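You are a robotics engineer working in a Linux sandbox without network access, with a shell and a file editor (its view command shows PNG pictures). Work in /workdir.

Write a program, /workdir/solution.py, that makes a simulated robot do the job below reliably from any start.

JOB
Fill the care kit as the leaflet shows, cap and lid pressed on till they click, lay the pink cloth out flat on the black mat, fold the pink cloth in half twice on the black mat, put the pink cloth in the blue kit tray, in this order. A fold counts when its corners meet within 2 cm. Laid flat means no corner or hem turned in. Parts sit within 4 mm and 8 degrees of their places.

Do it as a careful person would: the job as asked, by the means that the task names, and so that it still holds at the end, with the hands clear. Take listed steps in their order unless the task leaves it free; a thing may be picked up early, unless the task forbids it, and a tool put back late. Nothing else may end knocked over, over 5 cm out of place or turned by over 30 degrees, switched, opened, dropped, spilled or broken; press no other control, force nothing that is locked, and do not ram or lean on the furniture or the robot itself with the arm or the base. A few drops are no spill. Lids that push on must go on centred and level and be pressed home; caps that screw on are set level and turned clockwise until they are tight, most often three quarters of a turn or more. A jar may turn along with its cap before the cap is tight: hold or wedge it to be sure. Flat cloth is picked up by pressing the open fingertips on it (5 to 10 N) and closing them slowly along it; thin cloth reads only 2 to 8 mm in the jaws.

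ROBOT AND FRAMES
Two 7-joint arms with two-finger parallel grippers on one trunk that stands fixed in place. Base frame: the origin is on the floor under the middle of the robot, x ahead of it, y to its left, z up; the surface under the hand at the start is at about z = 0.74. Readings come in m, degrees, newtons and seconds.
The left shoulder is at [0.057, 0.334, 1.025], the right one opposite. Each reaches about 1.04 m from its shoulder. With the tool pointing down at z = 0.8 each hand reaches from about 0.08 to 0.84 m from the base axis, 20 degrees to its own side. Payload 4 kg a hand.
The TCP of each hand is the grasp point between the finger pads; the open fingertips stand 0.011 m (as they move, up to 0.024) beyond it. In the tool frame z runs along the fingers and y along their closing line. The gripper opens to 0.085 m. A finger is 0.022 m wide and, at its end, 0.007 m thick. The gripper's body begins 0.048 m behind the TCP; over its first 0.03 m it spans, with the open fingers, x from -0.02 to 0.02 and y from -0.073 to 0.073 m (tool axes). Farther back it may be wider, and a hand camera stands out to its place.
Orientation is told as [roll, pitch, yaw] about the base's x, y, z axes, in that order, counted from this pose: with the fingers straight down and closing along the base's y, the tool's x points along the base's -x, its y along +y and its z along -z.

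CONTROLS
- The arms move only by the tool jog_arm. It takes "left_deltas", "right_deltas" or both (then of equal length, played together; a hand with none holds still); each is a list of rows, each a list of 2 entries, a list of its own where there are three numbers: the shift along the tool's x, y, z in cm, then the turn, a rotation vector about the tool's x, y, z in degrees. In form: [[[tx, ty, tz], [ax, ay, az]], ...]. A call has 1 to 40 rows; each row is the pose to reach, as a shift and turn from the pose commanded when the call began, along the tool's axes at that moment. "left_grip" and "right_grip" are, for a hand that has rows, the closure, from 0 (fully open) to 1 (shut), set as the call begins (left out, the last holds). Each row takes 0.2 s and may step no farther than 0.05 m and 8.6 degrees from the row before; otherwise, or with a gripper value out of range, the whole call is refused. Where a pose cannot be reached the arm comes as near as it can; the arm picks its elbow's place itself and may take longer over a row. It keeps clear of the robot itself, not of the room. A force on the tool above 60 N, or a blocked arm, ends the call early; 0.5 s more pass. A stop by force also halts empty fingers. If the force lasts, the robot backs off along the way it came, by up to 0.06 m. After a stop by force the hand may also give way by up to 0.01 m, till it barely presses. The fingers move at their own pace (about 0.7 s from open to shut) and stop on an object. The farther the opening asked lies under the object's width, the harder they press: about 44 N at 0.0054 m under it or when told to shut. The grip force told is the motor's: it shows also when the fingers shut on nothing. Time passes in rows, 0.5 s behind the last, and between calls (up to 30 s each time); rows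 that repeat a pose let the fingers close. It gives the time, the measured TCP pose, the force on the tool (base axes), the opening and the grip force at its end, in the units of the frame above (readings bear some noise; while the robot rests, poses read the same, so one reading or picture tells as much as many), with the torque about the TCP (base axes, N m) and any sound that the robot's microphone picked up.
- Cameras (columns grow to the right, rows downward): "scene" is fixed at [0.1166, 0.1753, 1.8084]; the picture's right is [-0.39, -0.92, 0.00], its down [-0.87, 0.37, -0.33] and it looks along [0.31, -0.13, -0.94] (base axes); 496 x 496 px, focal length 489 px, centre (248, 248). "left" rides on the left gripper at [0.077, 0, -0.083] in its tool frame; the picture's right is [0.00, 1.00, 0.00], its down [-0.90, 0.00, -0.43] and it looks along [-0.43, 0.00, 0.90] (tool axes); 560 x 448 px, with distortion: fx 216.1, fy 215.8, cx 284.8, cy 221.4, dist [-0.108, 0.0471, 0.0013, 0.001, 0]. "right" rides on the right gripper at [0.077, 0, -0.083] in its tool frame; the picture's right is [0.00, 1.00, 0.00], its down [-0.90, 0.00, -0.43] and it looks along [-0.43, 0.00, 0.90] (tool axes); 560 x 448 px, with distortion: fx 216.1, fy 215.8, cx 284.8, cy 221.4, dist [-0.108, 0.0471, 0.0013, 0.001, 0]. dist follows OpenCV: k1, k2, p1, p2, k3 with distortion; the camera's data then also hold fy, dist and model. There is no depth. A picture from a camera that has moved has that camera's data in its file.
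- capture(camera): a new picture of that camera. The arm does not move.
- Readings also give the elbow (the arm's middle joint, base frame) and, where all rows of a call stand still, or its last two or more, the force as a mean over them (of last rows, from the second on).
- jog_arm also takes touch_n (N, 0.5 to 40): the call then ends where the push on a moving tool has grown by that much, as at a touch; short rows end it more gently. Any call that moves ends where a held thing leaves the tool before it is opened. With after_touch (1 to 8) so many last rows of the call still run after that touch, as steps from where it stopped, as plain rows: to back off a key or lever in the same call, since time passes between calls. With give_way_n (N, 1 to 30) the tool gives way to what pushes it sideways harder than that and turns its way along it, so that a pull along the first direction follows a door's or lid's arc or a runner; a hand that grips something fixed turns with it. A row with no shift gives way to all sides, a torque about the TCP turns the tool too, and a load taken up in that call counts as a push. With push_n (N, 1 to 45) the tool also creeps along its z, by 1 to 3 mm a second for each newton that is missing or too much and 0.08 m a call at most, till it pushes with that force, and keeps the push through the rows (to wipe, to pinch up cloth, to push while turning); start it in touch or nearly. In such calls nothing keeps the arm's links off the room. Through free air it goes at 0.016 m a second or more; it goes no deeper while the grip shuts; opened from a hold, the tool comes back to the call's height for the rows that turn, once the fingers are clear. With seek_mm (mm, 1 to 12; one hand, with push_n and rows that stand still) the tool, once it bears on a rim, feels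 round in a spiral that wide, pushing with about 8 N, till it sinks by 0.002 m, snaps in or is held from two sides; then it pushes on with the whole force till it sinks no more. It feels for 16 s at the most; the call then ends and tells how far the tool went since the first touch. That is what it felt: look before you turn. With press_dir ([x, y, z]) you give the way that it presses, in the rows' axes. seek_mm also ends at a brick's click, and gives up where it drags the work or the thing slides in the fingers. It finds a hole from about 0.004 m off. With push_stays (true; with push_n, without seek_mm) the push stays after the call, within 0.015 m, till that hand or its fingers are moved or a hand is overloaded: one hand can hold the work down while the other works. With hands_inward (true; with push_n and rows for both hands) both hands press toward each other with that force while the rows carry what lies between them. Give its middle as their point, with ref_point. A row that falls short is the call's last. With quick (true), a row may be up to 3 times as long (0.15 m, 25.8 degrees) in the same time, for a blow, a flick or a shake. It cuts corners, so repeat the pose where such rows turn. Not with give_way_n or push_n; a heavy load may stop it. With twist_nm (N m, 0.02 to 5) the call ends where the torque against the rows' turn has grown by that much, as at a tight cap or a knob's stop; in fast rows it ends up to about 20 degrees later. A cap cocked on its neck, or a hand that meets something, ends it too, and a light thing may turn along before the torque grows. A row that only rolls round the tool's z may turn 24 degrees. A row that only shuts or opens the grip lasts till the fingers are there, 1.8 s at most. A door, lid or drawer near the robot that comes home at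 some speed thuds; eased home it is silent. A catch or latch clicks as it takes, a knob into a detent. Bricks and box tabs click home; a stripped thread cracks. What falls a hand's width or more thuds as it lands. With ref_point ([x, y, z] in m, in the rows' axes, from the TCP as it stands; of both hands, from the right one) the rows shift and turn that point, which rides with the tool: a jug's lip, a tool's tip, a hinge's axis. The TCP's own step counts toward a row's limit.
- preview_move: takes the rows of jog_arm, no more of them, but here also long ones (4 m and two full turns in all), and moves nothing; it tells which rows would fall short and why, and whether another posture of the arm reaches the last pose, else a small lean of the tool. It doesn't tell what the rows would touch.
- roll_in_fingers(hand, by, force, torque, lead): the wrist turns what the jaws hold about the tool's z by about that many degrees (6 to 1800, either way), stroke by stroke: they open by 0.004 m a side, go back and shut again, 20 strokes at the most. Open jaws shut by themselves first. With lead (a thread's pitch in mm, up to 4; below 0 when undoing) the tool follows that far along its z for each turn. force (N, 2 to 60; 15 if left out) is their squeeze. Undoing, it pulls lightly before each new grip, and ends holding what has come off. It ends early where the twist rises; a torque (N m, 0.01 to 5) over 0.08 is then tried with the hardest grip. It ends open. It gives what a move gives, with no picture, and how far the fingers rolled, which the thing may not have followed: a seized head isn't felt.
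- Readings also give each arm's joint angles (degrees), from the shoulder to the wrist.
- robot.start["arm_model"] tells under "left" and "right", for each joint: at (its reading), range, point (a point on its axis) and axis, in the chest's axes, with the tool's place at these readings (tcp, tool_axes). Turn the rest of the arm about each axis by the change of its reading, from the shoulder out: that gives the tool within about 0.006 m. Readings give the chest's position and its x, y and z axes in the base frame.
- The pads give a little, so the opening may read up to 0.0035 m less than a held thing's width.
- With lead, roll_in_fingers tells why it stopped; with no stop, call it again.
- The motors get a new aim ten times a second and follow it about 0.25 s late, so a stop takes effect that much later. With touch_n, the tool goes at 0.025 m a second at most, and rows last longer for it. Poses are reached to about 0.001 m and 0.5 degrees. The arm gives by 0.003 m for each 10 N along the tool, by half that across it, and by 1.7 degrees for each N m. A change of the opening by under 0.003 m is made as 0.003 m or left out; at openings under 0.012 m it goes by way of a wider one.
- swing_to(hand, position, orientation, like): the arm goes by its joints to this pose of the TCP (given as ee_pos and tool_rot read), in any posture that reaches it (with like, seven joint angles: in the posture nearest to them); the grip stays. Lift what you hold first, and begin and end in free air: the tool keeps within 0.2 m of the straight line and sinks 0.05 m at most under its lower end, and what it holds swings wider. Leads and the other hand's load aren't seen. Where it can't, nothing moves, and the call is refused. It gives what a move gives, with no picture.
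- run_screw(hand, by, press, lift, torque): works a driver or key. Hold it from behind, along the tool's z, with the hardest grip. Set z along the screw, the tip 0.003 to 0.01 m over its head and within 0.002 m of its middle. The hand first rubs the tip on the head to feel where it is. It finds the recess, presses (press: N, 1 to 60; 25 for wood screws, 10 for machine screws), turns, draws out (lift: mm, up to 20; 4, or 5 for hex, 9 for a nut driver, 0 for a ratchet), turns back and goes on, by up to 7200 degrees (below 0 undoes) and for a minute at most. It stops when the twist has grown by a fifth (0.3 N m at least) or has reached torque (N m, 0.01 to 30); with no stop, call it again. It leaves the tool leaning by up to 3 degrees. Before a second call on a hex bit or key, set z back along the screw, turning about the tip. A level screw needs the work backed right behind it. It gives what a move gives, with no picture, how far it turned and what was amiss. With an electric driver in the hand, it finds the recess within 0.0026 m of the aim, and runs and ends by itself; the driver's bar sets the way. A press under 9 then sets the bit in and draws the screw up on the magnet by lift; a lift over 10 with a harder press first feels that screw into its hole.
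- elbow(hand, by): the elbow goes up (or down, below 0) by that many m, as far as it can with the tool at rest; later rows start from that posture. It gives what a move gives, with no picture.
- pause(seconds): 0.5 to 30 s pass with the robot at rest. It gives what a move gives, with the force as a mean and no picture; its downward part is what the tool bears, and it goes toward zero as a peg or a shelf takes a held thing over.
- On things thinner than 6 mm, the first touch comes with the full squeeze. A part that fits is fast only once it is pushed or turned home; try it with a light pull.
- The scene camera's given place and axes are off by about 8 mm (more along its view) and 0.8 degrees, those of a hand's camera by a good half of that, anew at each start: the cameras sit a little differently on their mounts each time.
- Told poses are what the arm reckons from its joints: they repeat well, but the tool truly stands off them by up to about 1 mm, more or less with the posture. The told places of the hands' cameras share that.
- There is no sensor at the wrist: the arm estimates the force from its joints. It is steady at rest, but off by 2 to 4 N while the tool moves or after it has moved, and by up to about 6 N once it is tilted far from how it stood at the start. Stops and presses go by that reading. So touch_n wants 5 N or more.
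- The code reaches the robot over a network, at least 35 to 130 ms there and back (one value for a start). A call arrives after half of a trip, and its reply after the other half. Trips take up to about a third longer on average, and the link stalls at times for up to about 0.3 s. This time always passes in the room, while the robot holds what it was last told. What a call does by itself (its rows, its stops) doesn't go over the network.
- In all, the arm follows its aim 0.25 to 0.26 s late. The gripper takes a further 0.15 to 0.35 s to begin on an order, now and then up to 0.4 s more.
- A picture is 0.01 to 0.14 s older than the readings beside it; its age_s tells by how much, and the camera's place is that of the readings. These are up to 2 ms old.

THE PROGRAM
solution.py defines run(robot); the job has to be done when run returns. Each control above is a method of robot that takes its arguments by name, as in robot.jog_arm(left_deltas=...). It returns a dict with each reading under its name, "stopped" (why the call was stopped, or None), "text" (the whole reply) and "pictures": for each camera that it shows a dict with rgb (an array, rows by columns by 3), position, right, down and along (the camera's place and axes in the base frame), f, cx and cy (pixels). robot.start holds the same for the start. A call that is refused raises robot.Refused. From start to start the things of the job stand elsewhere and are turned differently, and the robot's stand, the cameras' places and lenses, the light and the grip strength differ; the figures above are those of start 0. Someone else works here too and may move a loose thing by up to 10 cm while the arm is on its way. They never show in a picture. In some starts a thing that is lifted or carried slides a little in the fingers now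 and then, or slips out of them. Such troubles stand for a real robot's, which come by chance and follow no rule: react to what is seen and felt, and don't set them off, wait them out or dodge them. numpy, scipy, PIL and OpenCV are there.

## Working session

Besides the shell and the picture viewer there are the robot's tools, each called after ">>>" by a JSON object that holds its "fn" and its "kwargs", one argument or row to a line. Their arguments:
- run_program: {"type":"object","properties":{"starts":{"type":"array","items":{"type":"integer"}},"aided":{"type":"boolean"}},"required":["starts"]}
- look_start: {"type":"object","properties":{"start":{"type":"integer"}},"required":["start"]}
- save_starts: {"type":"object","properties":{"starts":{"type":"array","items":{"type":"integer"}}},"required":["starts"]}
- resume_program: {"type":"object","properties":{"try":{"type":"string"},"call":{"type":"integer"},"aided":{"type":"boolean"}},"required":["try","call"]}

Start 0 reads:
time_s: 0.0
left_ee_pos: [0.4721, 0.2697, 1.0664]
left_tool_rot: [0.0, 0.0, 0.0]
left_force: [0.0, 0.0, 0.0]
left_moment: [0.0, 0.0, 0.0]
left_gripper_width: 0.0851
left_gripper_force: 0.1
left_joint angles: [-33.5, 26.7, -65.2, 84.1, 24.2, 84.5, 148.4]
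left_elbow: [0.2091, 0.4392, 1.4028]
right_ee_pos: [0.5068, -0.1957, 1.0096]
right_tool_rot: [0.0, 0.0, 0.0]
right_force: [0.0, 0.0, 0.0]
right_moment: [0.0, 0.0, 0.0]
right_gripper_width: 0.0851
right_gripper_force: 0.0
right_joint angles: [-13.7, 31.4, -50.2, 82.6, 24.2, 77.2, 142.3]
right_elbow: [0.2671, -0.388, 1.3861]
chest position: [-0.0001, 0.0, 1.0248]
chest axes: [[1.0, 0.0, 0.0], [0.0, 1.0, 0.0], [0.0, 0.0, 1.0]]
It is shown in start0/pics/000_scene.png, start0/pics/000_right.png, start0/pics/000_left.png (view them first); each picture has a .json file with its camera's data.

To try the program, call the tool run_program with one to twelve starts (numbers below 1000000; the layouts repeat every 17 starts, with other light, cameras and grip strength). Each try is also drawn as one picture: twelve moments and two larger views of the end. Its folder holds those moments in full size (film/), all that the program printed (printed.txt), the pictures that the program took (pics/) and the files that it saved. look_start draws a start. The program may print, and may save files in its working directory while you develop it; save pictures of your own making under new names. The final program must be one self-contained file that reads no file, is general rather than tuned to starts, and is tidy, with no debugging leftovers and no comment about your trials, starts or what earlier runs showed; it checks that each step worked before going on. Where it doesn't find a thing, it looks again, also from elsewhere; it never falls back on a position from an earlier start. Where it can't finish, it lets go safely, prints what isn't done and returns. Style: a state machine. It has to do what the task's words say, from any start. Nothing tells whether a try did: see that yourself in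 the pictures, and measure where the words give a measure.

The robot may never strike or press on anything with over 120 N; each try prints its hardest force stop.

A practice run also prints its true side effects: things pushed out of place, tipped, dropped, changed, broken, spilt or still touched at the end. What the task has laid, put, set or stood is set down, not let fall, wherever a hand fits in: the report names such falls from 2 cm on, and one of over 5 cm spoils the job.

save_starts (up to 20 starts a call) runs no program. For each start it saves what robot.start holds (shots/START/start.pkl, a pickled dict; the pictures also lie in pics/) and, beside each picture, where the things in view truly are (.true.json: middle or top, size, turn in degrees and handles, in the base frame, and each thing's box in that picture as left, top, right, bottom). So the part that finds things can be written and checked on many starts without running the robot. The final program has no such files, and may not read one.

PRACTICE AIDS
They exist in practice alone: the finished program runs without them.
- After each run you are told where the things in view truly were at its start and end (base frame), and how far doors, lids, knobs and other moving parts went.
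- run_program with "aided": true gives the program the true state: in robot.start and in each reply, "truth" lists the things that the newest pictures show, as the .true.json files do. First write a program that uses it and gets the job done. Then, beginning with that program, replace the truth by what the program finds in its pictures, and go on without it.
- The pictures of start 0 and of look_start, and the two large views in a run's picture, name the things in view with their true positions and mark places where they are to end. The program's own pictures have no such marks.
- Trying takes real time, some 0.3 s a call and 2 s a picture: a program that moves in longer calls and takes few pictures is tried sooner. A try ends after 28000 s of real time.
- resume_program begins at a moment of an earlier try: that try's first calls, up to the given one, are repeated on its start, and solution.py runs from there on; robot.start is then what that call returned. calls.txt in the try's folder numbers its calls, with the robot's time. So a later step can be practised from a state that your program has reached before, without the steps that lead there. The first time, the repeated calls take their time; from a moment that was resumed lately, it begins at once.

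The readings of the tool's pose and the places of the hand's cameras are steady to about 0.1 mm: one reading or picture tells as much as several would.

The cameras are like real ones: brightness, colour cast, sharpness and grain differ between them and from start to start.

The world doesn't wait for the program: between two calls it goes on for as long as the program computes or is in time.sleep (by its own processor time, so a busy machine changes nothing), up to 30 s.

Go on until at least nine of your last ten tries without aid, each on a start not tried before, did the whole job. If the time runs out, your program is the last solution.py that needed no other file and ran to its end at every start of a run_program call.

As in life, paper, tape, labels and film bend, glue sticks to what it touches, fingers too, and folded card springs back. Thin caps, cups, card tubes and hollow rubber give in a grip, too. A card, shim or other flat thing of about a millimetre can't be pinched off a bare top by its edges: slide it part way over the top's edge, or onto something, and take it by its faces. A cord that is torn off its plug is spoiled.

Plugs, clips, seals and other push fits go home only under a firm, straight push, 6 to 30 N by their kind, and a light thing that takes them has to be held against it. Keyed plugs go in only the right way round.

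```bash
cd /workdir; ls -laR . | head -50; nproc; free -g; python3 -V; pip list 2>/dev/null | head -50
```

```text
.:
total 16
drwxr-xr-x  4 agent agent 4096 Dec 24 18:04 .
drwxr-xr-x 22 root  root  4096 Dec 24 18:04 ..
drwxr-xr-x  2 agent agent 4096 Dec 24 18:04 pics
drwxr-xr-x  3 agent agent 4096 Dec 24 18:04 start0

./pics:
total 8
drwxr-xr-x 2 agent agent 4096 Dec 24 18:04 .
drwxr-xr-x 4 agent agent 4096 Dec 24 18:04 ..

./start0:
total 12
drwxr-xr-x 3 agent agent 4096 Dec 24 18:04 .
drwxr-xr-x 4 agent agent 4096 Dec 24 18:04 ..
drwxr-xr-x 2 agent agent 4096 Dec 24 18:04 pics

./start0/pics:
total 1132
drwxr-xr-x 2 agent agent   4096 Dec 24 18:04 .
drwxr-xr-x 3 agent agent   4096 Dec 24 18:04 ..
-rw-r--r-- 1 agent agent    267 Jan  1  1970 000_left.json
-rw-r--r-- 1 agent agent 387988 Jan  1  1970 000_left.png
-rw-r--r-- 1 agent agent    272 Jan  1  1970 000_right.json
-rw-r--r-- 1 agent agent 346007 Jan  1  1970 000_right.png
-rw-r--r-- 1 agent agent    197 Jan  1  1970 000_scene.json
-rw-r--r-- 1 agent agent 398866 Jan  1  1970 000_scene.png
2
               total        used        free      shared  buff/cache   available
Mem:               3           0           3           0           0           3
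Swap:              0           0           0
Python 3.13.15
```

View /workdir/start0/pics/000_scene.png

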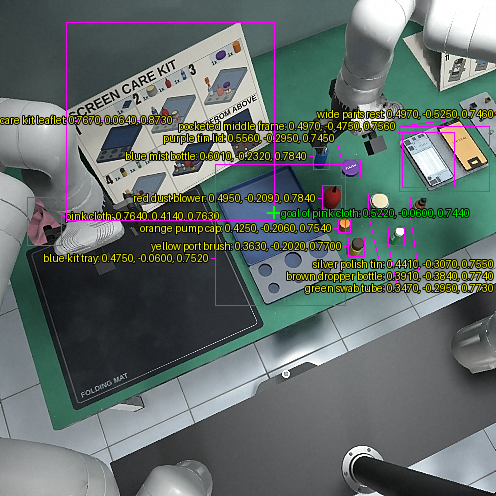

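View /workdir/start0/pics/000_right.png

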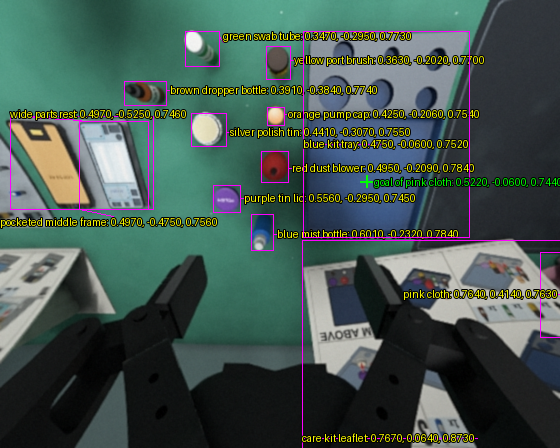

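View /workdir/start0/pics/000_left.png

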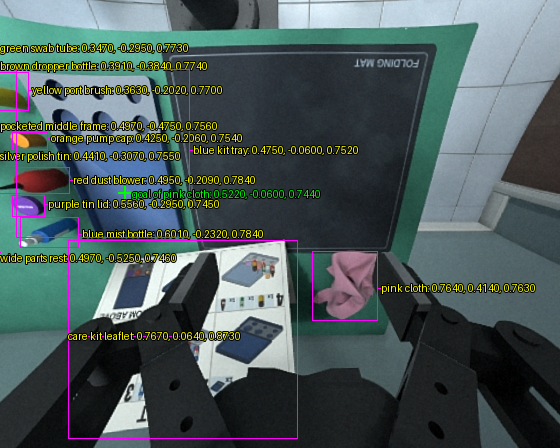

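>>> {"fn": "save_starts", "kwargs": {
  "starts": [0,1,2,3,4,5,6,7,8,9,10,11,12,13,14,15,16]
}}

```text
shots/0: start.pkl, pics/000_scene.true.json, pics/000_right.true.json, pics/000_left.true.json
shots/1: start.pkl, pics/000_scene.true.json, pics/000_right.true.json, pics/000_left.true.json
shots/2: start.pkl, pics/000_scene.true.json, pics/000_right.true.json, pics/000_left.true.json
shots/3: start.pkl, pics/000_scene.true.json, pics/000_right.true.json, pics/000_left.true.json
shots/4: start.pkl, pics/000_scene.true.json, pics/000_right.true.json, pics/000_left.true.json
shots/5: start.pkl, pics/000_scene.true.json, pics/000_right.true.json, pics/000_left.true.json
shots/6: start.pkl, pics/000_scene.true.json, pics/000_right.true.json, pics/000_left.true.json
shots/7: start.pkl, pics/000_scene.true.json, pics/000_right.true.json, pics/000_left.true.json
shots/8: start.pkl, pics/000_scene.true.json, pics/000_right.true.json, pics/000_left.true.json
shots/9: start.pkl, pics/000_scene.true.json, pics/000_right.true.json, pics/000_left.true.json
shots/10: start.pkl, pics/000_scene.true.json, pics/000_right.true.json, pics/000_left.true.json
shots/11: start.pkl, pics/000_scene.true.json, pics/000_right.true.json, pics/000_left.true.json
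shots/12: start.pkl, pics/000_scene.true.json, pics/000_right.true.json, pics/000_left.true.json
shots/13: start.pkl, pics/000_scene.true.json, pics/000_right.true.json, pics/000_left.true.json
shots/14: start.pkl, pics/000_scene.true.json, pics/000_right.true.json, pics/000_left.true.json
shots/15: start.pkl, pics/000_scene.true.json, pics/000_right.true.json, pics/000_left.true.json
shots/16: start.pkl, pics/000_scene.true.json, pics/000_right.true.json, pics/000_left.true.json
```

```bash
cd /workdir; cat start0/pics/*.json; python3 -c "
import numpy, scipy, PIL, cv2; print(numpy.__version__, scipy.__version__, PIL.__version__, cv2.__version__)"; python3 -c "import matplotlib" ; python3 -c "import skimage"; python3 -c "import sklearn"; python3 -c "import torch"; which gcc g++ cc
```

```text
{"position": [0.3959, 0.2695, 1.1492], "right": [0.0003, 1.0, 0.0012], "down": [0.9029, -0.0008, 0.43], "along": [0.43, 0.0009, -0.9029], "f": 216.1, "cx": 284.8, "cy": 221.4, "fy": 215.8, "dist": [-0.108, 0.0471, 0.0013, 0.001, 0], "model": "radial", "age_s": 0.021}{"position": [0.4292, -0.1951, 1.0927], "right": [-0.0007, 1.0, 0.0011], "down": [0.9028, 0.0002, 0.4301], "along": [0.4301, 0.0013, -0.9028], "f": 216.1, "cx": 284.8, "cy": 221.4, "fy": 215.8, "dist": [-0.108, 0.0471, 0.0013, 0.001, 0], "model": "radial", "age_s": 0.047}{"position": [0.1166, 0.1753, 1.8084], "right": [-0.389, -0.9213, 0.0], "down": [-0.8691, 0.3669, -0.3317], "along": [0.3056, -0.129, -0.9434], "f": 488.8, "cx": 248.0, "cy": 248.0, "age_s": 0.047}2.3.5 1.16.1 12.3.0 4.12.0Traceback (most recent call last):
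  File "<string>", line 1, in <module>
    import matplotlib
ModuleNotFoundError: No module named 'matplotlib'
Traceback (most recent call last):
  File "<string>", line 1, in <module>
    import skimage
ModuleNotFoundError: No module named 'skimage'
Traceback (most recent call last):
  File "<string>", line 1, in <module>
    import sklearn
ModuleNotFoundError: No module named 'sklearn'
Traceback (most recent call last):
  File "<string>", line 1, in <module>
    import torch
ModuleNotFoundError: No module named 'torch'
which: no gcc in (/usr/local/sbin:/usr/local/bin:/usr/sbin:/usr/bin:/sbin:/bin)
which: no g++ in (/usr/local/sbin:/usr/local/bin:/usr/sbin:/usr/bin:/sbin:/bin)
which: no cc in (/usr/local/sbin:/usr/local/bin:/usr/sbin:/usr/bin:/sbin:/bin)
```

```bash
cd /workdir; ls -R shots/0; cat shots/0/pics/000_scene.true.json; echo; python3 -c "
import pickle
d=pickle.load(open('shots/0/start.pkl','rb'))
for k,v in d.items():
    if k=='pictures':
        for c,p in v.items(): print(c,{kk:(vv if kk!='rgb' else vv.shape) for kk,vv in p.items()})
    else: print(k, repr(v))
"
```

```text
shots/0:
pics
start.pkl

shots/0/pics:
000_left.json
000_left.png
000_left.true.json
000_right.json
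000_right.png
000_right.true.json
000_scene.json
000_scene.png
000_scene.true.json
{"time_s": 0.0, "things": [{"name": "blue mist bottle", "centre": [0.601, -0.232, 0.784], "size": [0.03, 0.03, 0.089], "yaw": 94.0, "tilt": 0, "foot_top_z": [0.74, 0.829], "box": [313, 147, 329, 169]}, {"name": "red dust blower", "centre": [0.495, -0.209, 0.784], "size": [0.041, 0.041, 0.088], "yaw": -121.0, "tilt": 0, "foot_top_z": [0.74, 0.828], "box": [322, 185, 341, 209]}, {"name": "silver polish tin", "centre": [0.441, -0.307, 0.755], "size": [0.044, 0.044, 0.03], "yaw": -40.0, "tilt": 0, "foot_top_z": [0.74, 0.77], "box": [368, 193, 389, 214]}, {"name": "brown dropper bottle", "centre": [0.391, -0.384, 0.774], "size": [0.024, 0.024, 0.068], "yaw": 151.0, "tilt": 0, "foot_top_z": [0.74, 0.808], "box": [410, 197, 427, 216]}, {"name": "green swab tube", "centre": [0.347, -0.295, 0.773], "size": [0.019, 0.019, 0.066], "yaw": 128.0, "tilt": 0, "foot_top_z": [0.74, 0.806], "box": [388, 227, 404, 245]}, {"name": "yellow port brush", "centre": [0.363, -0.202, 0.77], "size": [0.028, 0.028, 0.06], "yaw": -70.0, "tilt": 0, "foot_top_z": [0.74, 0.8], "box": [348, 237, 364, 256]}, {"name": "orange pump cap", "centre": [0.425, -0.206, 0.754], "size": [0.023, 0.023, 0.028], "yaw": 145.0, "tilt": 0, "foot_top_z": [0.74, 0.767], "box": [338, 219, 350, 232]}, {"name": "purple tin lid", "centre": [0.556, -0.295, 0.745], "size": [0.045, 0.045, 0.011], "yaw": -92.0, "tilt": 0, "foot_top_z": [0.74, 0.751], "box": [341, 159, 360, 177]}, {"name": "pink cloth", "centre": [0.764, 0.414, 0.763], "corners": [[0.674, 0.367, 0.748], [0.812, 0.325, 0.758], [0.853, 0.372, 0.746], [0.69, 0.477, 0.749]], "top_z": 0.808, "own_corners": [[0.812, 0.325, 0.758], [0.776, 0.428, 0.74], [0.773, 0.481, 0.758], [0.72, 0.356,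 0.741]], "lies_open": 0.22, "box": [27, 197, 61, 245]}, {"name": "black mat", "top": [0.482, 0.28, 0.74], "size": [0.44, 0.39], "yaw": -90.0}, {"name": "kit case", "top": [0.522, -0.06, 0.744], "size": [0.194, 0.194], "yaw": -90.0}, {"name": "blue kit tray", "centre": [0.475, -0.06, 0.752], "size": [0.2, 0.295, 0.024], "yaw": -90.0, "tilt": 0, "foot_top_z": [0.74, 0.764], "box": [215, 164, 345, 305]}, {"name": "pocketed middle frame", "centre": [0.497, -0.475, 0.756], "size": [0.066, 0.142, 0.006], "yaw": -90.0, "tilt": 0, "foot_top_z": [0.753, 0.759], "box": [402, 132, 454, 187]}, {"name": "care kit leaflet", "centre": [0.767, 0.064, 0.873], "size": [0.42, 0.193, 0.265], "yaw": -81.0, "tilt": 0, "foot_top_z": [0.74, 1.005], "box": [66, 22, 274, 220]}, {"name": "wide parts rest", "centre": [0.497, -0.525, 0.746], "size": [0.17, 0.15, 0.013], "yaw": -90.0, "tilt": 0, "foot_top_z": [0.74, 0.753], "box": [399, 126, 489, 191]}]}
stopped None
text 'time_s: 0.0\nleft_ee_pos: [0.4721, 0.2697, 1.0664]\nleft_tool_rot: [0.0, 0.0, 0.0]\nleft_force: [0.0, 0.0, 0.0]\nleft_moment: [0.0, 0.0, 0.0]\nleft_gripper_width: 0.0851\nleft_gripper_force: 0.1\nleft_joint angles: [-33.5, 26.7, -65.2, 84.1, 24.2, 84.5, 148.4]\nleft_elbow: [0.2091, 0.4392, 1.4028]\nright_ee_pos: [0.5068, -0.1957, 1.0096]\nright_tool_rot: [0.0, 0.0, 0.0]\nright_force: [0.0, 0.0, 0.0]\nright_moment: [0.0, 0.0, 0.0]\nright_gripper_width: 0.0851\nright_gripper_force: 0.0\nright_joint angles: [-13.7, 31.4, -50.2, 82.6, 24.2, 77.2, 142.3]\nright_elbow: [0.2671, -0.388, 1.3861]\nchest position: [-0.0001, 0.0, 1.0248]\nchest axes: [[1.0, 0.0, 0.0], [0.0, 1.0, 0.0], [0.0, 0.0, 1.0]]'
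time_s 0.0
left_ee_pos [0.4721, 0.2697, 1.0664]
left_tool_rot [0.0, 0.0, 0.0]
left_force [0.0, 0.0, 0.0]
left_moment [0.0, 0.0, 0.0]
left_gripper_width 0.0851
left_gripper_force 0.1
left_joint angles [-33.5, 26.7, -65.2, 84.1, 24.2, 84.5, 148.4]
left_elbow [0.2091, 0.4392, 1.4028]
right_ee_pos [0.5068, -0.1957, 1.0096]
right_tool_rot [0.0, 0.0, 0.0]
right_force [0.0, 0.0, 0.0]
right_moment [0.0, 0.0, 0.0]
right_gripper_width 0.0851
right_gripper_force 0.0
right_joint angles [-13.7, 31.4, -50.2, 82.6, 24.2, 77.2, 142.3]
right_elbow [0.2671, -0.388, 1.3861]
chest position [-0.0001, 0.0, 1.0248]
chest axes [[1.0, 0.0, 0.0], [0.0, 1.0, 0.0], [0.0, 0.0, 1.0]]
scene {'position': array([0.1166, 0.1753, 1.8084]), 'right': array([-0.389 , -0.9213,  0.    ]), 'down': array([-0.8691,  0.3669, -0.3317]), 'along': array([ 0.3056, -0.129 , -0.9434]), 'f': 488.8, 'cx': 248.0, 'cy': 248.0, 'age_s': 0.047, 'rgb': (496, 496, 3)}
right {'position': array([ 0.4292, -0.1951,  1.0927]), 'right': array([-7.0e-04,  1.0e+00,  1.1e-03]), 'down': array([9.028e-01, 2.000e-04, 4.301e-01]), 'along': array([ 0.4301,  0.0013, -0.9028]), 'f': 216.1, 'cx': 284.8, 'cy': 221.4, 'fy': 215.8, 'dist': array([-0.108 ,  0.0471,  0.0013,  0.001 ,  0.    ]), 'model': 'radial', 'age_s': 0.047, 'rgb': (448, 560, 3)}
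left {'position': array([0.3959, 0.2695, 1.1492]), 'right': array([3.0e-04, 1.0e+00, 1.2e-03]), 'down': array([ 9.029e-01, -8.000e-04,  4.300e-01]), 'along': array([ 4.300e-01,  9.000e-04, -9.029e-01]), 'f': 216.1, 'cx': 284.8, 'cy': 221.4, 'fy': 215.8, 'dist': array([-0.108 ,  0.0471,  0.0013,  0.001 ,  0.    ]), 'model': 'radial', 'age_s': 0.021, 'rgb': (448, 560, 3)}
arm_model {'left': {'at': [-33.47, 26.73, -65.19, 84.07, 24.24, 84.54, 148.41], 'range': [[-175.0, 175.0], [-126.0, 126.0], [-175.0, 175.0], [2.0, 145.0], [-175.0, 175.0], [-117.0, 117.0], [-175.0, 175.0]], 'point': [[0.06, 0.33, -0.1284], [0.057, 0.3345, 0.0], [0.1325, 0.392, 0.1879], [0.2085, 0.4391, 0.3784], [0.3824, 0.3252, 0.3611], [0.4721, 0.2698, 0.351], [0.472, 0.2697, 0.1836]], 'axis': [[0.0, 0.0, -1.0], [-0.5515, 0.8342, 0.0], [0.3752, 0.2481, 0.8931], [0.4449, 0.7971, -0.4083], [0.8476, -0.522, -0.0954], [0.5244, 0.8515, 0.0004], [0.0, 0.0005, -1.0]], 'slides': [False, False, False, False, False, False, False], 'tcp': [0.472, 0.2698, 0.0415], 'tool_axes': [[-1.0, 0.0006, 0.0], [0.0006, 1.0, 0.0005], [0.0, 0.0005, -1.0]]}, 'right': {'at': [-13.68, 31.45, -50.16, 82.61, 24.25, 77.17, 142.34], 'range': [[-175.0, 175.0], [-126.0, 126.0], [-175.0, 175.0], [2.0, 145.0], [-175.0, 175.0], [-117.0, 117.0], [-175.0, 175.0]], 'point': [[0.06, -0.33, -0.1284], [0.0587, -0.3352, 0.0], [0.1639, -0.3674, 0.1795], [0.2674, -0.3884, 0.3615], [0.4252, -0.2592, 0.3178], [0.5069, -0.196, 0.2943], [0.5068, -0.1958, 0.1269]], 'axis': [[0.0, 0.0, 1.0], [0.2365, 0.9716, 0.0], [-0.5069, 0.1234, -0.8531], [-0.4849, 0.7774, 0.4006], [-0.7719, -0.5958, 0.2218], [-0.611, 0.7916, 0.0001], [-0.0001, -0.0003, 1.0]], 'slides': [False, False, False, False, False, False, False], 'tcp': [0.5068, -0.1958, -0.0152], 'tool_axes': [[-1.0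, -0.0001, -0.0001], [-0.0001, 1.0, 0.0003], [0.0001, 0.0003, -1.0]]}}
```

```bash
cd /workdir; mkdir -p v; python3 -c "
import pickle, numpy as np, cv2
ims=[]
for s in range(17):
    d=pickle.load(open(f'shots/{s}/start.pkl','rb'))
    im=np.ascontiguousarray(d['pictures']['scene']['rgb'][:,:,::-1])
    cv2.putText(im,str(s),(10,480),0,1,(0,0,255),2)
    ims.append(im)
ims.append(np.zeros_like(ims[0]))
for j in range(3):
    g=ims[6*j:6*j+6]
    cv2.imwrite(f'v/scenes{j}.png',np.vstack([np.hstack(g[:3]),np.hstack(g[3:])]))
"
```

```text
(no output)
```

View /workdir/v/scenes0.png

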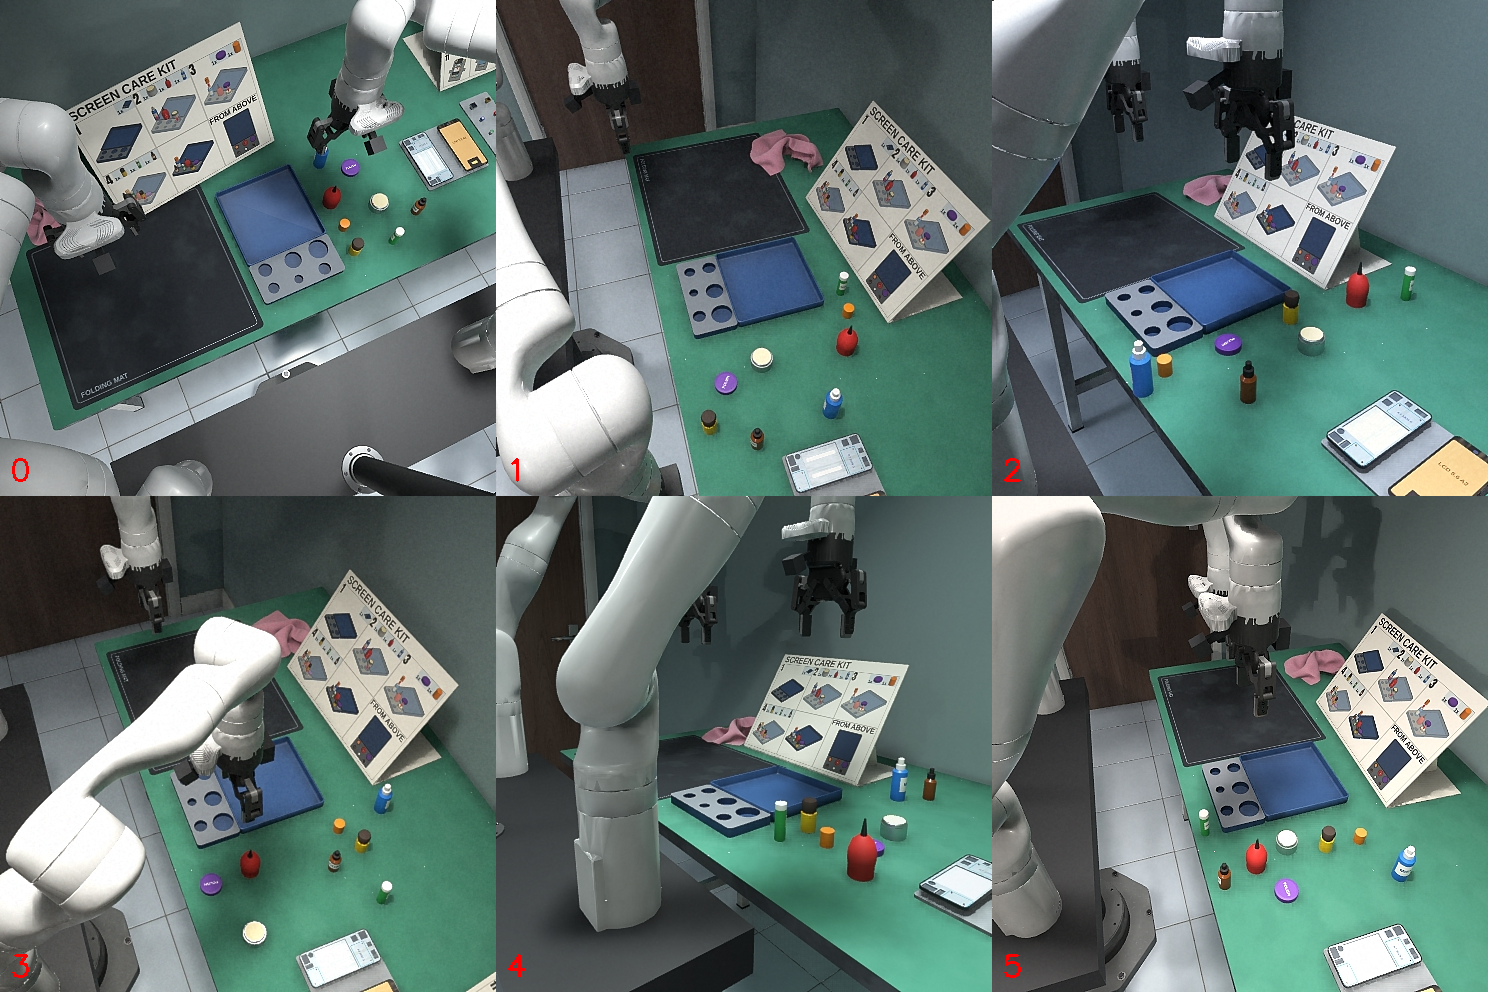

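View /workdir/v/scenes1.png

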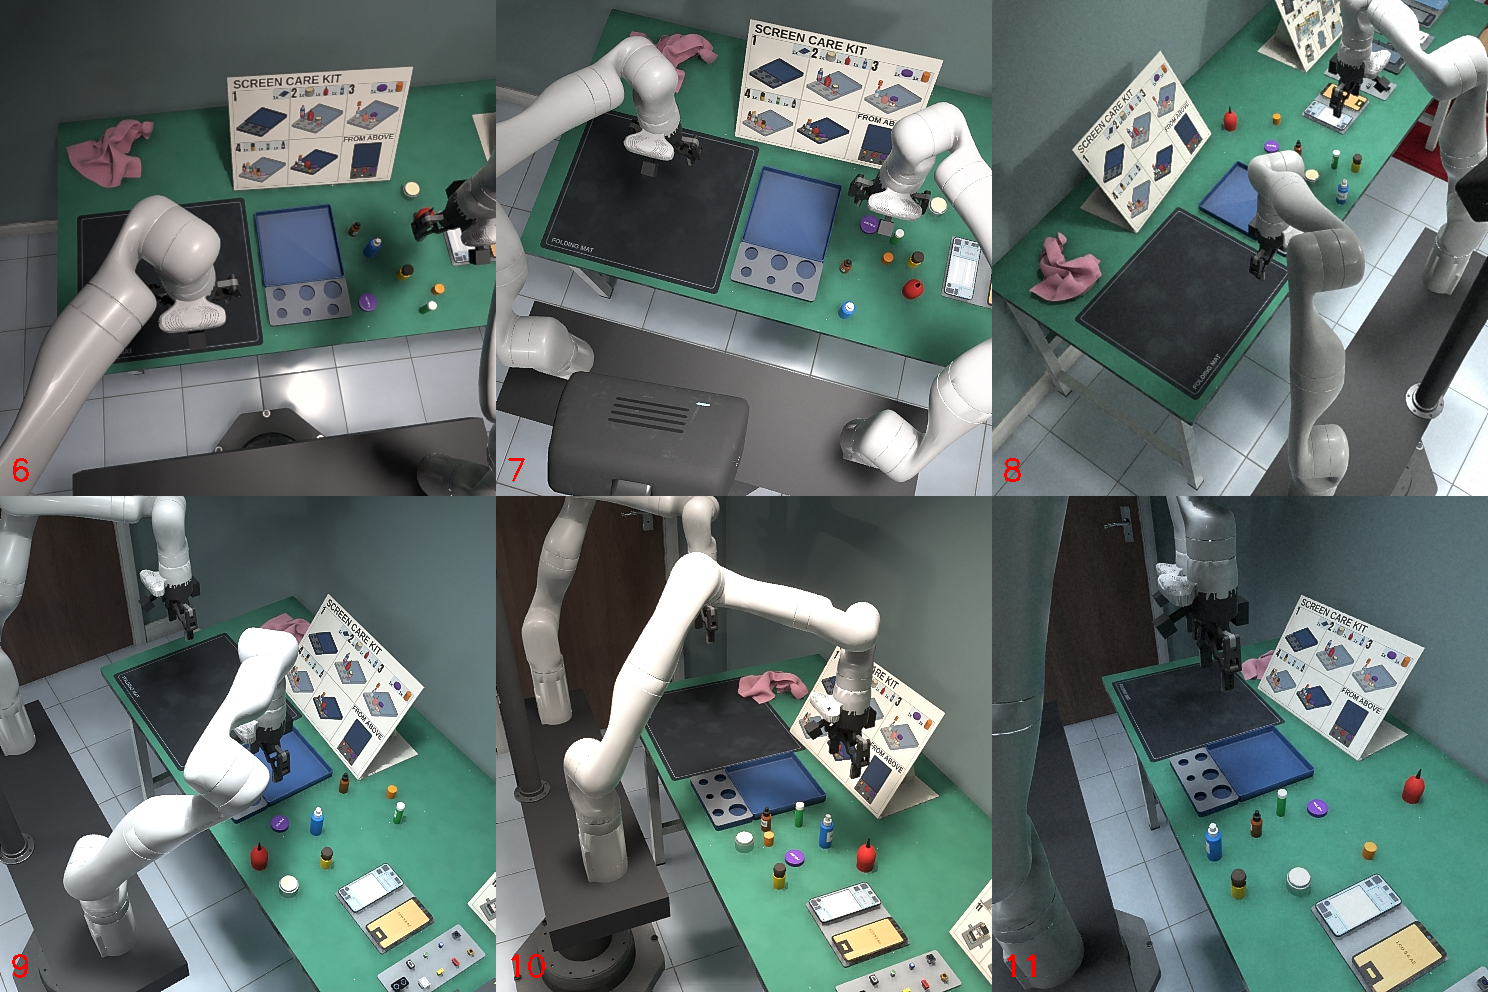

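View /workdir/v/scenes2.png

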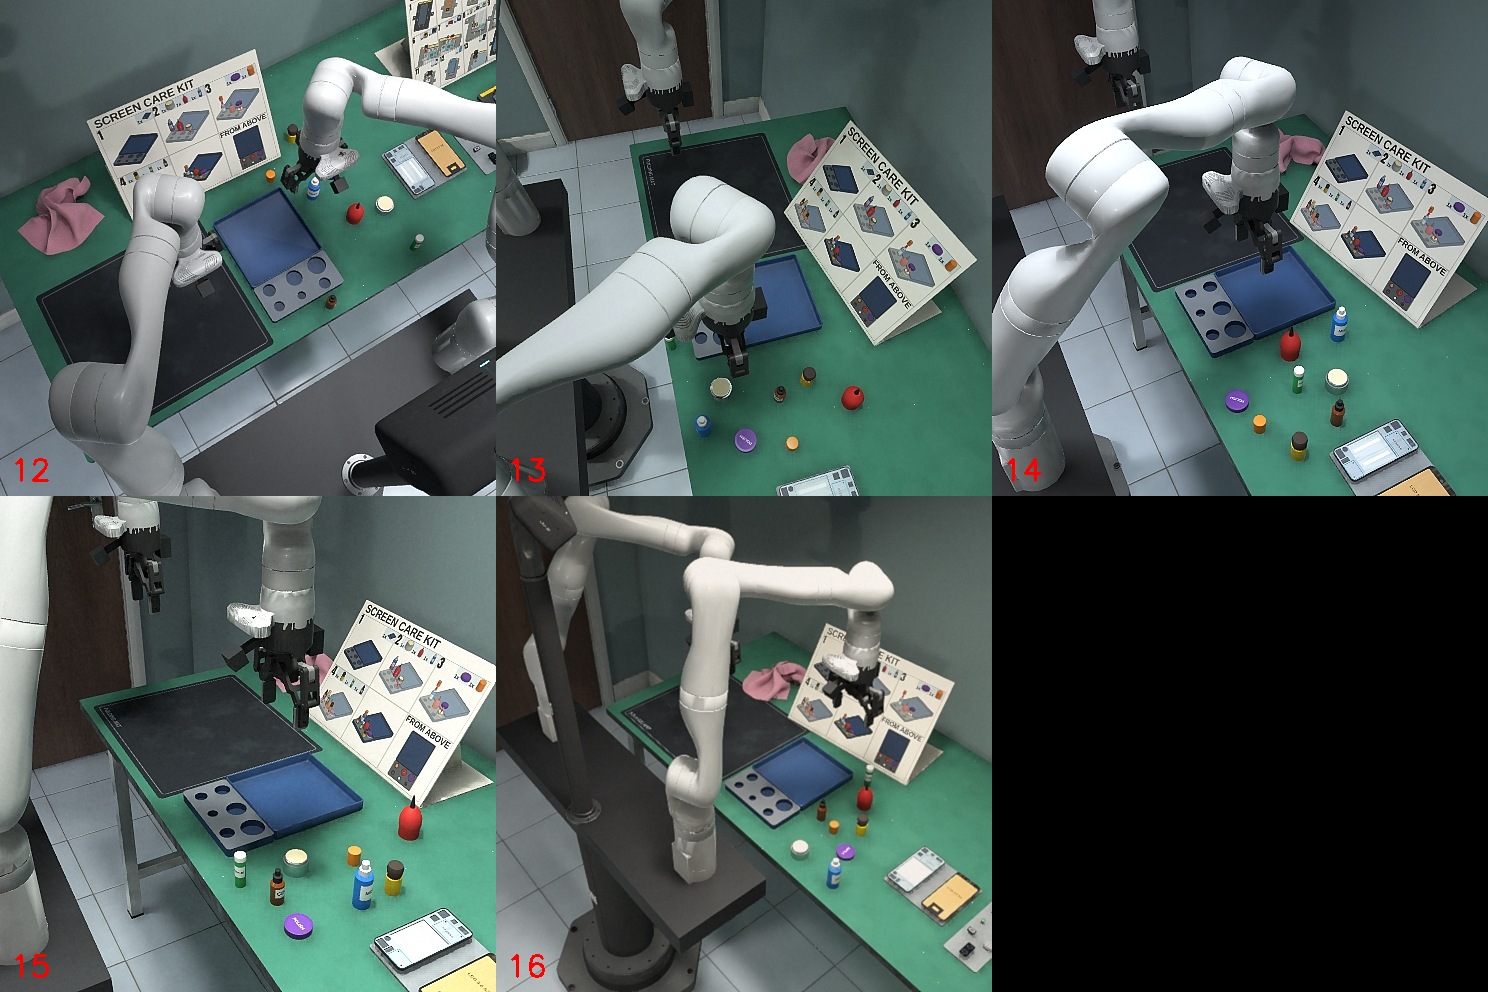

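```bash
cd /workdir; python3 -c "
import json,pickle,numpy as np
T={}
for s in range(17):
    T[s]={}
    for c in ('scene','left','right'):
        for t in json.load(open(f'shots/{s}/pics/000_{c}.true.json'))['things']:
            T[s][t['name']]=t
names=sorted({n for s in T for n in T[s]})
for n in names:
    print(n)
    for s in T:
        t=T[s].get(n)
        if t: print('  ',s,{k:v for k,v in t.items() if k not in('name','box')})
" | cut -c1-330 | grep -v -e '^$' > v/truth.txt; grep -A17 -e 'pink cloth' -e 'black mat' -e 'blue kit tray' -e 'care kit leaf' v/truth.txt; grep -v '^  ' v/truth.txt
```

```text
black mat
   0 {'top': [0.482, 0.28, 0.74], 'size': [0.44, 0.39], 'yaw': -90.0}
   1 {'top': [0.582, 0.08, 0.74], 'size': [0.44, 0.39], 'yaw': -90.0}
   2 {'top': [0.482, 0.23, 0.74], 'size': [0.44, 0.39], 'yaw': -90.0}
   3 {'top': [0.582, 0.28, 0.74], 'size': [0.44, 0.39], 'yaw': -90.0}
   4 {'top': [0.432, 0.18, 0.74], 'size': [0.44, 0.39], 'yaw': -90.0}
   5 {'top': [0.582, 0.18, 0.74], 'size': [0.44, 0.39], 'yaw': -90.0}
   6 {'top': [0.582, 0.23, 0.74], 'size': [0.44, 0.39], 'yaw': -90.0}
   7 {'top': [0.482, 0.28, 0.74], 'size': [0.44, 0.39], 'yaw': -90.0}
   8 {'top': [0.582, 0.08, 0.74], 'size': [0.44, 0.39], 'yaw': -90.0}
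   9 {'top': [0.582, 0.23, 0.74], 'size': [0.44, 0.39], 'yaw': -90.0}
   10 {'top': [0.482, 0.13, 0.74], 'size': [0.44, 0.39], 'yaw': -90.0}
   11 {'top': [0.532, 0.28, 0.74], 'size': [0.44, 0.39], 'yaw': -90.0}
   12 {'top': [0.482, 0.23, 0.74], 'size': [0.44, 0.39], 'yaw': -90.0}
   13 {'top': [0.582, 0.28, 0.74], 'size': [0.44, 0.39], 'yaw': -90.0}
   14 {'top': [0.582, 0.18, 0.74], 'size': [0.44, 0.39], 'yaw': -90.0}
   15 {'top': [0.582, 0.13, 0.74], 'size': [0.44, 0.39], 'yaw': -90.0}
   16 {'top': [0.432, 0.08, 0.74], 'size': [0.44, 0.39], 'yaw': -90.0}
blue kit tray
   0 {'centre': [0.475, -0.06, 0.752], 'size': [0.2, 0.295, 0.024], 'yaw': -90.0, 'tilt': 0, 'foot_top_z': [0.74, 0.764]}
   1 {'centre': [0.575, -0.26, 0.752], 'size': [0.2, 0.295, 0.024], 'yaw': -90.0, 'tilt': 0, 'foot_top_z': [0.74, 0.764]}
   2 {'centre': [0.475, -0.11, 0.752], 'size': [0.2, 0.295, 0.024], 'yaw': -90.0, 'tilt': 0, 'foot_top_z': [0.74, 0.764]}
   3 {'centre': [0.575, -0.06, 0.752], 'size': [0.2, 0.295, 0.024], 'yaw': -90.0, 'tilt': 0, 'foot_top_z': [0.74, 0.764]}
   4 {'centre': [0.425, -0.16, 0.752], 'size': [0.2, 0.295, 0.024], 'yaw': -90.0, 'tilt': 0, 'foot_top_z': [0.74, 0.764]}
   5 {'centre': [0.575, -0.16, 0.752], 'size': [0.2, 0.295, 0.024], 'yaw': -90.0, 'tilt': 0, 'foot_top_z': [0.74, 0.764]}
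   6 {'centre': [0.575, -0.11, 0.752], 'size': [0.2, 0.295, 0.024], 'yaw': -90.0, 'tilt': 0, 'foot_top_z': [0.74, 0.764]}
   7 {'centre': [0.475, -0.06, 0.752], 'size': [0.2, 0.295, 0.024], 'yaw': -90.0, 'tilt': 0, 'foot_top_z': [0.74, 0.764]}
   8 {'centre': [0.575, -0.26, 0.752], 'size': [0.2, 0.295, 0.024], 'yaw': -90.0, 'tilt': 0, 'foot_top_z': [0.74, 0.764]}
   9 {'centre': [0.575, -0.11, 0.752], 'size': [0.2, 0.295, 0.024], 'yaw': -90.0, 'tilt': 0, 'foot_top_z': [0.74, 0.764]}
   10 {'centre': [0.475, -0.21, 0.752], 'size': [0.2, 0.295, 0.024], 'yaw': -90.0, 'tilt': 0, 'foot_top_z': [0.74, 0.764]}
   11 {'centre': [0.525, -0.06, 0.752], 'size': [0.2, 0.295, 0.024], 'yaw': -90.0, 'tilt': 0, 'foot_top_z': [0.74, 0.764]}
   12 {'centre': [0.475, -0.11, 0.752], 'size': [0.2, 0.295, 0.024], 'yaw': -90.0, 'tilt': 0, 'foot_top_z': [0.74, 0.764]}
   13 {'centre': [0.575, -0.06, 0.752], 'size': [0.2, 0.295, 0.024], 'yaw': -90.0, 'tilt': 0, 'foot_top_z': [0.74, 0.764]}
   14 {'centre': [0.575, -0.16, 0.752], 'size': [0.2, 0.295, 0.024], 'yaw': -90.0, 'tilt': 0, 'foot_top_z': [0.74, 0.764]}
   15 {'centre': [0.575, -0.21, 0.752], 'size': [0.2, 0.295, 0.024], 'yaw': -90.0, 'tilt': 0, 'foot_top_z': [0.74, 0.764]}
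   16 {'centre': [0.425, -0.26, 0.752], 'size': [0.2, 0.295, 0.024], 'yaw': -90.0, 'tilt': 0, 'foot_top_z': [0.74, 0.764]}
--
care kit leaflet
   0 {'centre': [0.767, 0.064, 0.873], 'size': [0.42, 0.193, 0.265], 'yaw': -81.0, 'tilt': 0, 'foot_top_z': [0.74, 1.005]}
   2 {'centre': [0.796, -0.019, 0.873], 'size': [0.42, 0.193, 0.265], 'yaw': -93.0, 'tilt': 0, 'foot_top_z': [0.74, 1.005]}
   4 {'centre': [0.756, -0.023, 0.873], 'size': [0.42, 0.193, 0.265], 'yaw': -92.0, 'tilt': 0, 'foot_top_z': [0.74, 1.005]}
   5 {'centre': [0.902, -0.095, 0.873], 'size': [0.42, 0.193, 0.265], 'yaw': -93.0, 'tilt': 0, 'foot_top_z': [0.74, 1.005]}
   6 {'centre': [0.884, -0.18, 0.873], 'size': [0.42, 0.193, 0.265], 'yaw': -93.0, 'tilt': 0, 'foot_top_z': [0.74, 1.005]}
   7 {'centre': [0.788, -0.079, 0.873], 'size': [0.42, 0.193, 0.265], 'yaw': -89.0, 'tilt': 0, 'foot_top_z': [0.74, 1.005]}
   10 {'centre': [0.782, -0.197, 0.873], 'size': [0.42, 0.193, 0.265], 'yaw': -85.0, 'tilt': 0, 'foot_top_z': [0.74, 1.005]}
   11 {'centre': [0.862, 0.058, 0.873], 'size': [0.42, 0.193, 0.265], 'yaw': -82.0, 'tilt': 0, 'foot_top_z': [0.74, 1.005]}
   12 {'centre': [0.809, -0.058, 0.873], 'size': [0.42, 0.193, 0.265], 'yaw': -93.0, 'tilt': 0, 'foot_top_z': [0.74, 1.005]}
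   16 {'centre': [0.731, -0.249, 0.873], 'size': [0.42, 0.193, 0.265], 'yaw': -84.0, 'tilt': 0, 'foot_top_z': [0.74, 1.005]}
copper backed screen
   1 {'centre': [0.597, -0.775, 0.754], 'size': [0.066, 0.142, 0.002], 'yaw': -90.0, 'tilt': 0, 'foot_top_z': [0.753, 0.755]}
   6 {'centre': [0.597, -0.625, 0.754], 'size': [0.066, 0.142, 0.002], 'yaw': -90.0, 'tilt': 0, 'foot_top_z': [0.753, 0.755]}
   7 {'centre': [0.497, -0.575, 0.754], 'size': [0.066, 0.142, 0.002], 'yaw': -90.0, 'tilt': 0, 'foot_top_z': [0.753, 0.755]}
   10 {'centre': [0.497, -0.725, 0.754], 'size': [0.066, 0.142, 0.002], 'yaw': -90.0, 'tilt': 0, 'foot_top_z': [0.753, 0.755]}
   13 {'centre': [0.597, -0.575, 0.754], 'size': [0.066, 0.142, 0.002], 'yaw': -90.0, 'tilt': 0, 'foot_top_z': [0.753, 0.755]}
green swab tube
--
pink cloth
   0 {'centre': [0.764, 0.414, 0.763], 'corners': [[0.674, 0.367, 0.748], [0.812, 0.325, 0.758], [0.853, 0.372, 0.746], [0.69, 0.477, 0.749]], 'top_z': 0.808, 'own_corners': [[0.812, 0.325, 0.758], [0.776, 0.428, 0.74], [0.773, 0.481, 0.758], [0.72, 0.356, 0.741]], 'lies_open': 0.22}
   1 {'centre': [0.831, 0.167, 0.76], 'corners': [[0.723, 0.208, 0.741], [0.747, 0.095, 0.741], [0.905, 0.091, 0.744], [0.851, 0.292, 0.741]], 'top_z': 0.8, 'own_corners': [[0.852, 0.05, 0.764], [0.859, 0.173, 0.743], [0.851, 0.292, 0.741], [0.747, 0.095, 0.741]], 'lies_open': 0.32}
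   2 {'centre': [0.828, 0.313, 0.758], 'corners': [[0.744, 0.404, 0.749], [0.739, 0.273, 0.741], [0.876, 0.209, 0.745], [0.872, 0.452, 0.741]], 'top_z': 0.801, 'own_corners': [[0.852, 0.198, 0.759], [0.85, 0.307, 0.741], [0.872, 0.452, 0.741], [0.739, 0.273, 0.741]], 'lies_open': 0.33}
   3 {'centre': [0.874, 0.356, 0.759], 'corners': [[0.782, 0.438, 0.744], [0.896, 0.25, 0.767], [0.931, 0.261, 0.748], [0.894, 0.495, 0.741]], 'top_z': 0.797, 'own_corners': [[0.921, 0.249, 0.772], [0.9, 0.357, 0.741], [0.894, 0.495, 0.741], [0.794, 0.322, 0.741]], 'lies_open': 0.32}
   4 {'centre': [0.724, 0.288, 0.76], 'corners': [[0.607, 0.298, 0.742], [0.663, 0.206, 0.741], [0.822, 0.237, 0.747], [0.715, 0.411, 0.741]], 'top_z': 0.806, 'own_corners': [[0.809, 0.225, 0.753], [0.75, 0.307, 0.741], [0.715, 0.411, 0.741], [0.663, 0.206, 0.741]], 'lies_open': 0.31}
   5 {'centre': [0.906, 0.298, 0.762], 'corners': [[0.798, 0.317, 0.741], [0.844, 0.214, 0.741], [0.997, 0.246, 0.742], [0.922, 0.397, 0.746]], 'top_z': 0.808, 'own_corners': [[0.977, 0.191, 0.763], [0.917, 0.277, 0.741], [0.922, 0.397, 0.746], [0.844, 0.214, 0.741]], 'lies_open': 0.29}
   6 {'centre': [0.96, 0.333, 0.761], 'corners': [[0.855, 0.385, 0.741], [0.868, 0.281, 0.741], [1.028, 0.234, 0.753], [0.984, 0.478, 0.742]], 'top_z': 0.799, 'own_corners': [[1.028, 0.234, 0.753], [0.98, 0.332, 0.74], [0.984, 0.478, 0.742], [0.868, 0.281, 0.741]], 'lies_open': 0.32}
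   7 {'centre': [0.862, 0.345, 0.761], 'corners': [[0.79, 0.447, 0.751], [0.768, 0.304, 0.741], [0.919, 0.253, 0.744], [0.912, 0.476, 0.741]], 'top_z': 0.807, 'own_corners': [[0.897, 0.233, 0.752], [0.886, 0.343, 0.741], [0.912, 0.476, 0.741], [0.768, 0.304, 0.741]], 'lies_open': 0.31}
   8 {'centre': [0.903, 0.204, 0.759], 'corners': [[0.833, 0.279, 0.754], [0.8, 0.161, 0.75], [0.99, 0.128, 0.76], [0.917, 0.306, 0.762]], 'top_z': 0.797, 'own_corners': [[0.99, 0.128, 0.76], [0.929, 0.209, 0.743], [0.917, 0.306, 0.762], [0.836, 0.125, 0.741]], 'lies_open': 0.28}
   9 {'centre': [0.948, 0.308, 0.758], 'corners': [[0.847, 0.371, 0.743], [0.966, 0.176, 0.742], [1.027, 0.233, 0.743], [0.993, 0.433, 0.741]], 'top_z': 0.8, 'own_corners': [[0.966, 0.176, 0.742], [0.976, 0.306, 0.741], [0.993, 0.433, 0.741], [0.859, 0.274, 0.741]], 'lies_open': 0.34}
   10 {'centre': [0.722, 0.238, 0.76], 'corners': [[0.615, 0.271, 0.741], [0.647, 0.175, 0.741], [0.808, 0.167, 0.749], [0.746, 0.331, 0.741]], 'top_z': 0.8, 'own_corners': [[0.793, 0.149, 0.759], [0.749, 0.243, 0.742], [0.746, 0.331, 0.741], [0.647, 0.175, 0.741]], 'lies_open': 0.27}
   11 {'centre': [0.857, 0.332, 0.757], 'corners': [[0.747, 0.404, 0.75], [0.73, 0.319, 0.741], [0.944, 0.227, 0.744], [0.921, 0.439, 0.741]], 'top_z': 0.792, 'own_corners': [[0.944, 0.227, 0.744], [0.908, 0.349, 0.743], [0.921, 0.439, 0.741], [0.73, 0.319, 0.741]], 'lies_open': 0.37}
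   12 {'centre': [0.851, 0.3, 0.76], 'corners': [[0.754, 0.364, 0.743], [0.784, 0.211, 0.741], [0.922, 0.238, 0.744], [0.86, 0.417, 0.741]], 'top_z': 0.803, 'own_corners': [[0.894, 0.207, 0.777], [0.865, 0.294, 0.741], [0.86, 0.417, 0.741], [0.784, 0.211, 0.741]], 'lies_open': 0.31}
   13 {'centre': [0.9, 0.337, 0.762], 'corners': [[0.815, 0.385, 0.743], [0.836, 0.232, 0.741], [0.98, 0.276, 0.746], [0.902, 0.441, 0.758]], 'top_z': 0.809, 'own_corners': [[0.965, 0.258, 0.758], [0.909, 0.336, 0.74], [0.902, 0.441, 0.758], [0.836, 0.232, 0.741]], 'lies_open': 0.3}
   14 {'centre': [0.916, 0.276, 0.759], 'corners': [[0.802, 0.307, 0.741], [0.855, 0.202, 0.756], [1.008, 0.199, 0.746], [0.926, 0.433, 0.762]], 'top_z': 0.806, 'own_corners': [[0.993, 0.19, 0.764], [0.948, 0.277, 0.741], [0.926, 0.433, 0.762], [0.872, 0.239, 0.741]], 'lies_open': 0.34}
   15 {'centre': [0.945, 0.245, 0.761], 'corners': [[0.88, 0.328, 0.743], [0.838, 0.192, 0.741], [1.006, 0.165, 0.741], [0.996, 0.334, 0.749]], 'top_z': 0.811, 'own_corners': [[0.934, 0.133, 0.747], [0.957, 0.246, 0.74], [0.996, 0.334, 0.749], [0.838, 0.192, 0.741]], 'lies_open': 0.31}
   16 {'centre': [0.716, 0.1, 0.761], 'corners': [[0.599, 0.133, 0.741], [0.672, 0.021, 0.742], [0.8, 0.038, 0.741], [0.696, 0.21, 0.741]], 'top_z': 0.805, 'own_corners': [[0.788, 0.025, 0.748], [0.738, 0.111, 0.743], [0.696, 0.21, 0.741], [0.672, 0.021, 0.742]], 'lies_open': 0.29}
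black loudspeaker
black mat
blue kit tray
blue mist bottle
brown dropper bottle
care kit leaflet
copper backed screen
green swab tube
kit case
orange pump cap
pink cloth
pocketed middle frame
purple tin lid
red dust blower
silver polish tin
wide parts rest
yellow port brush
```

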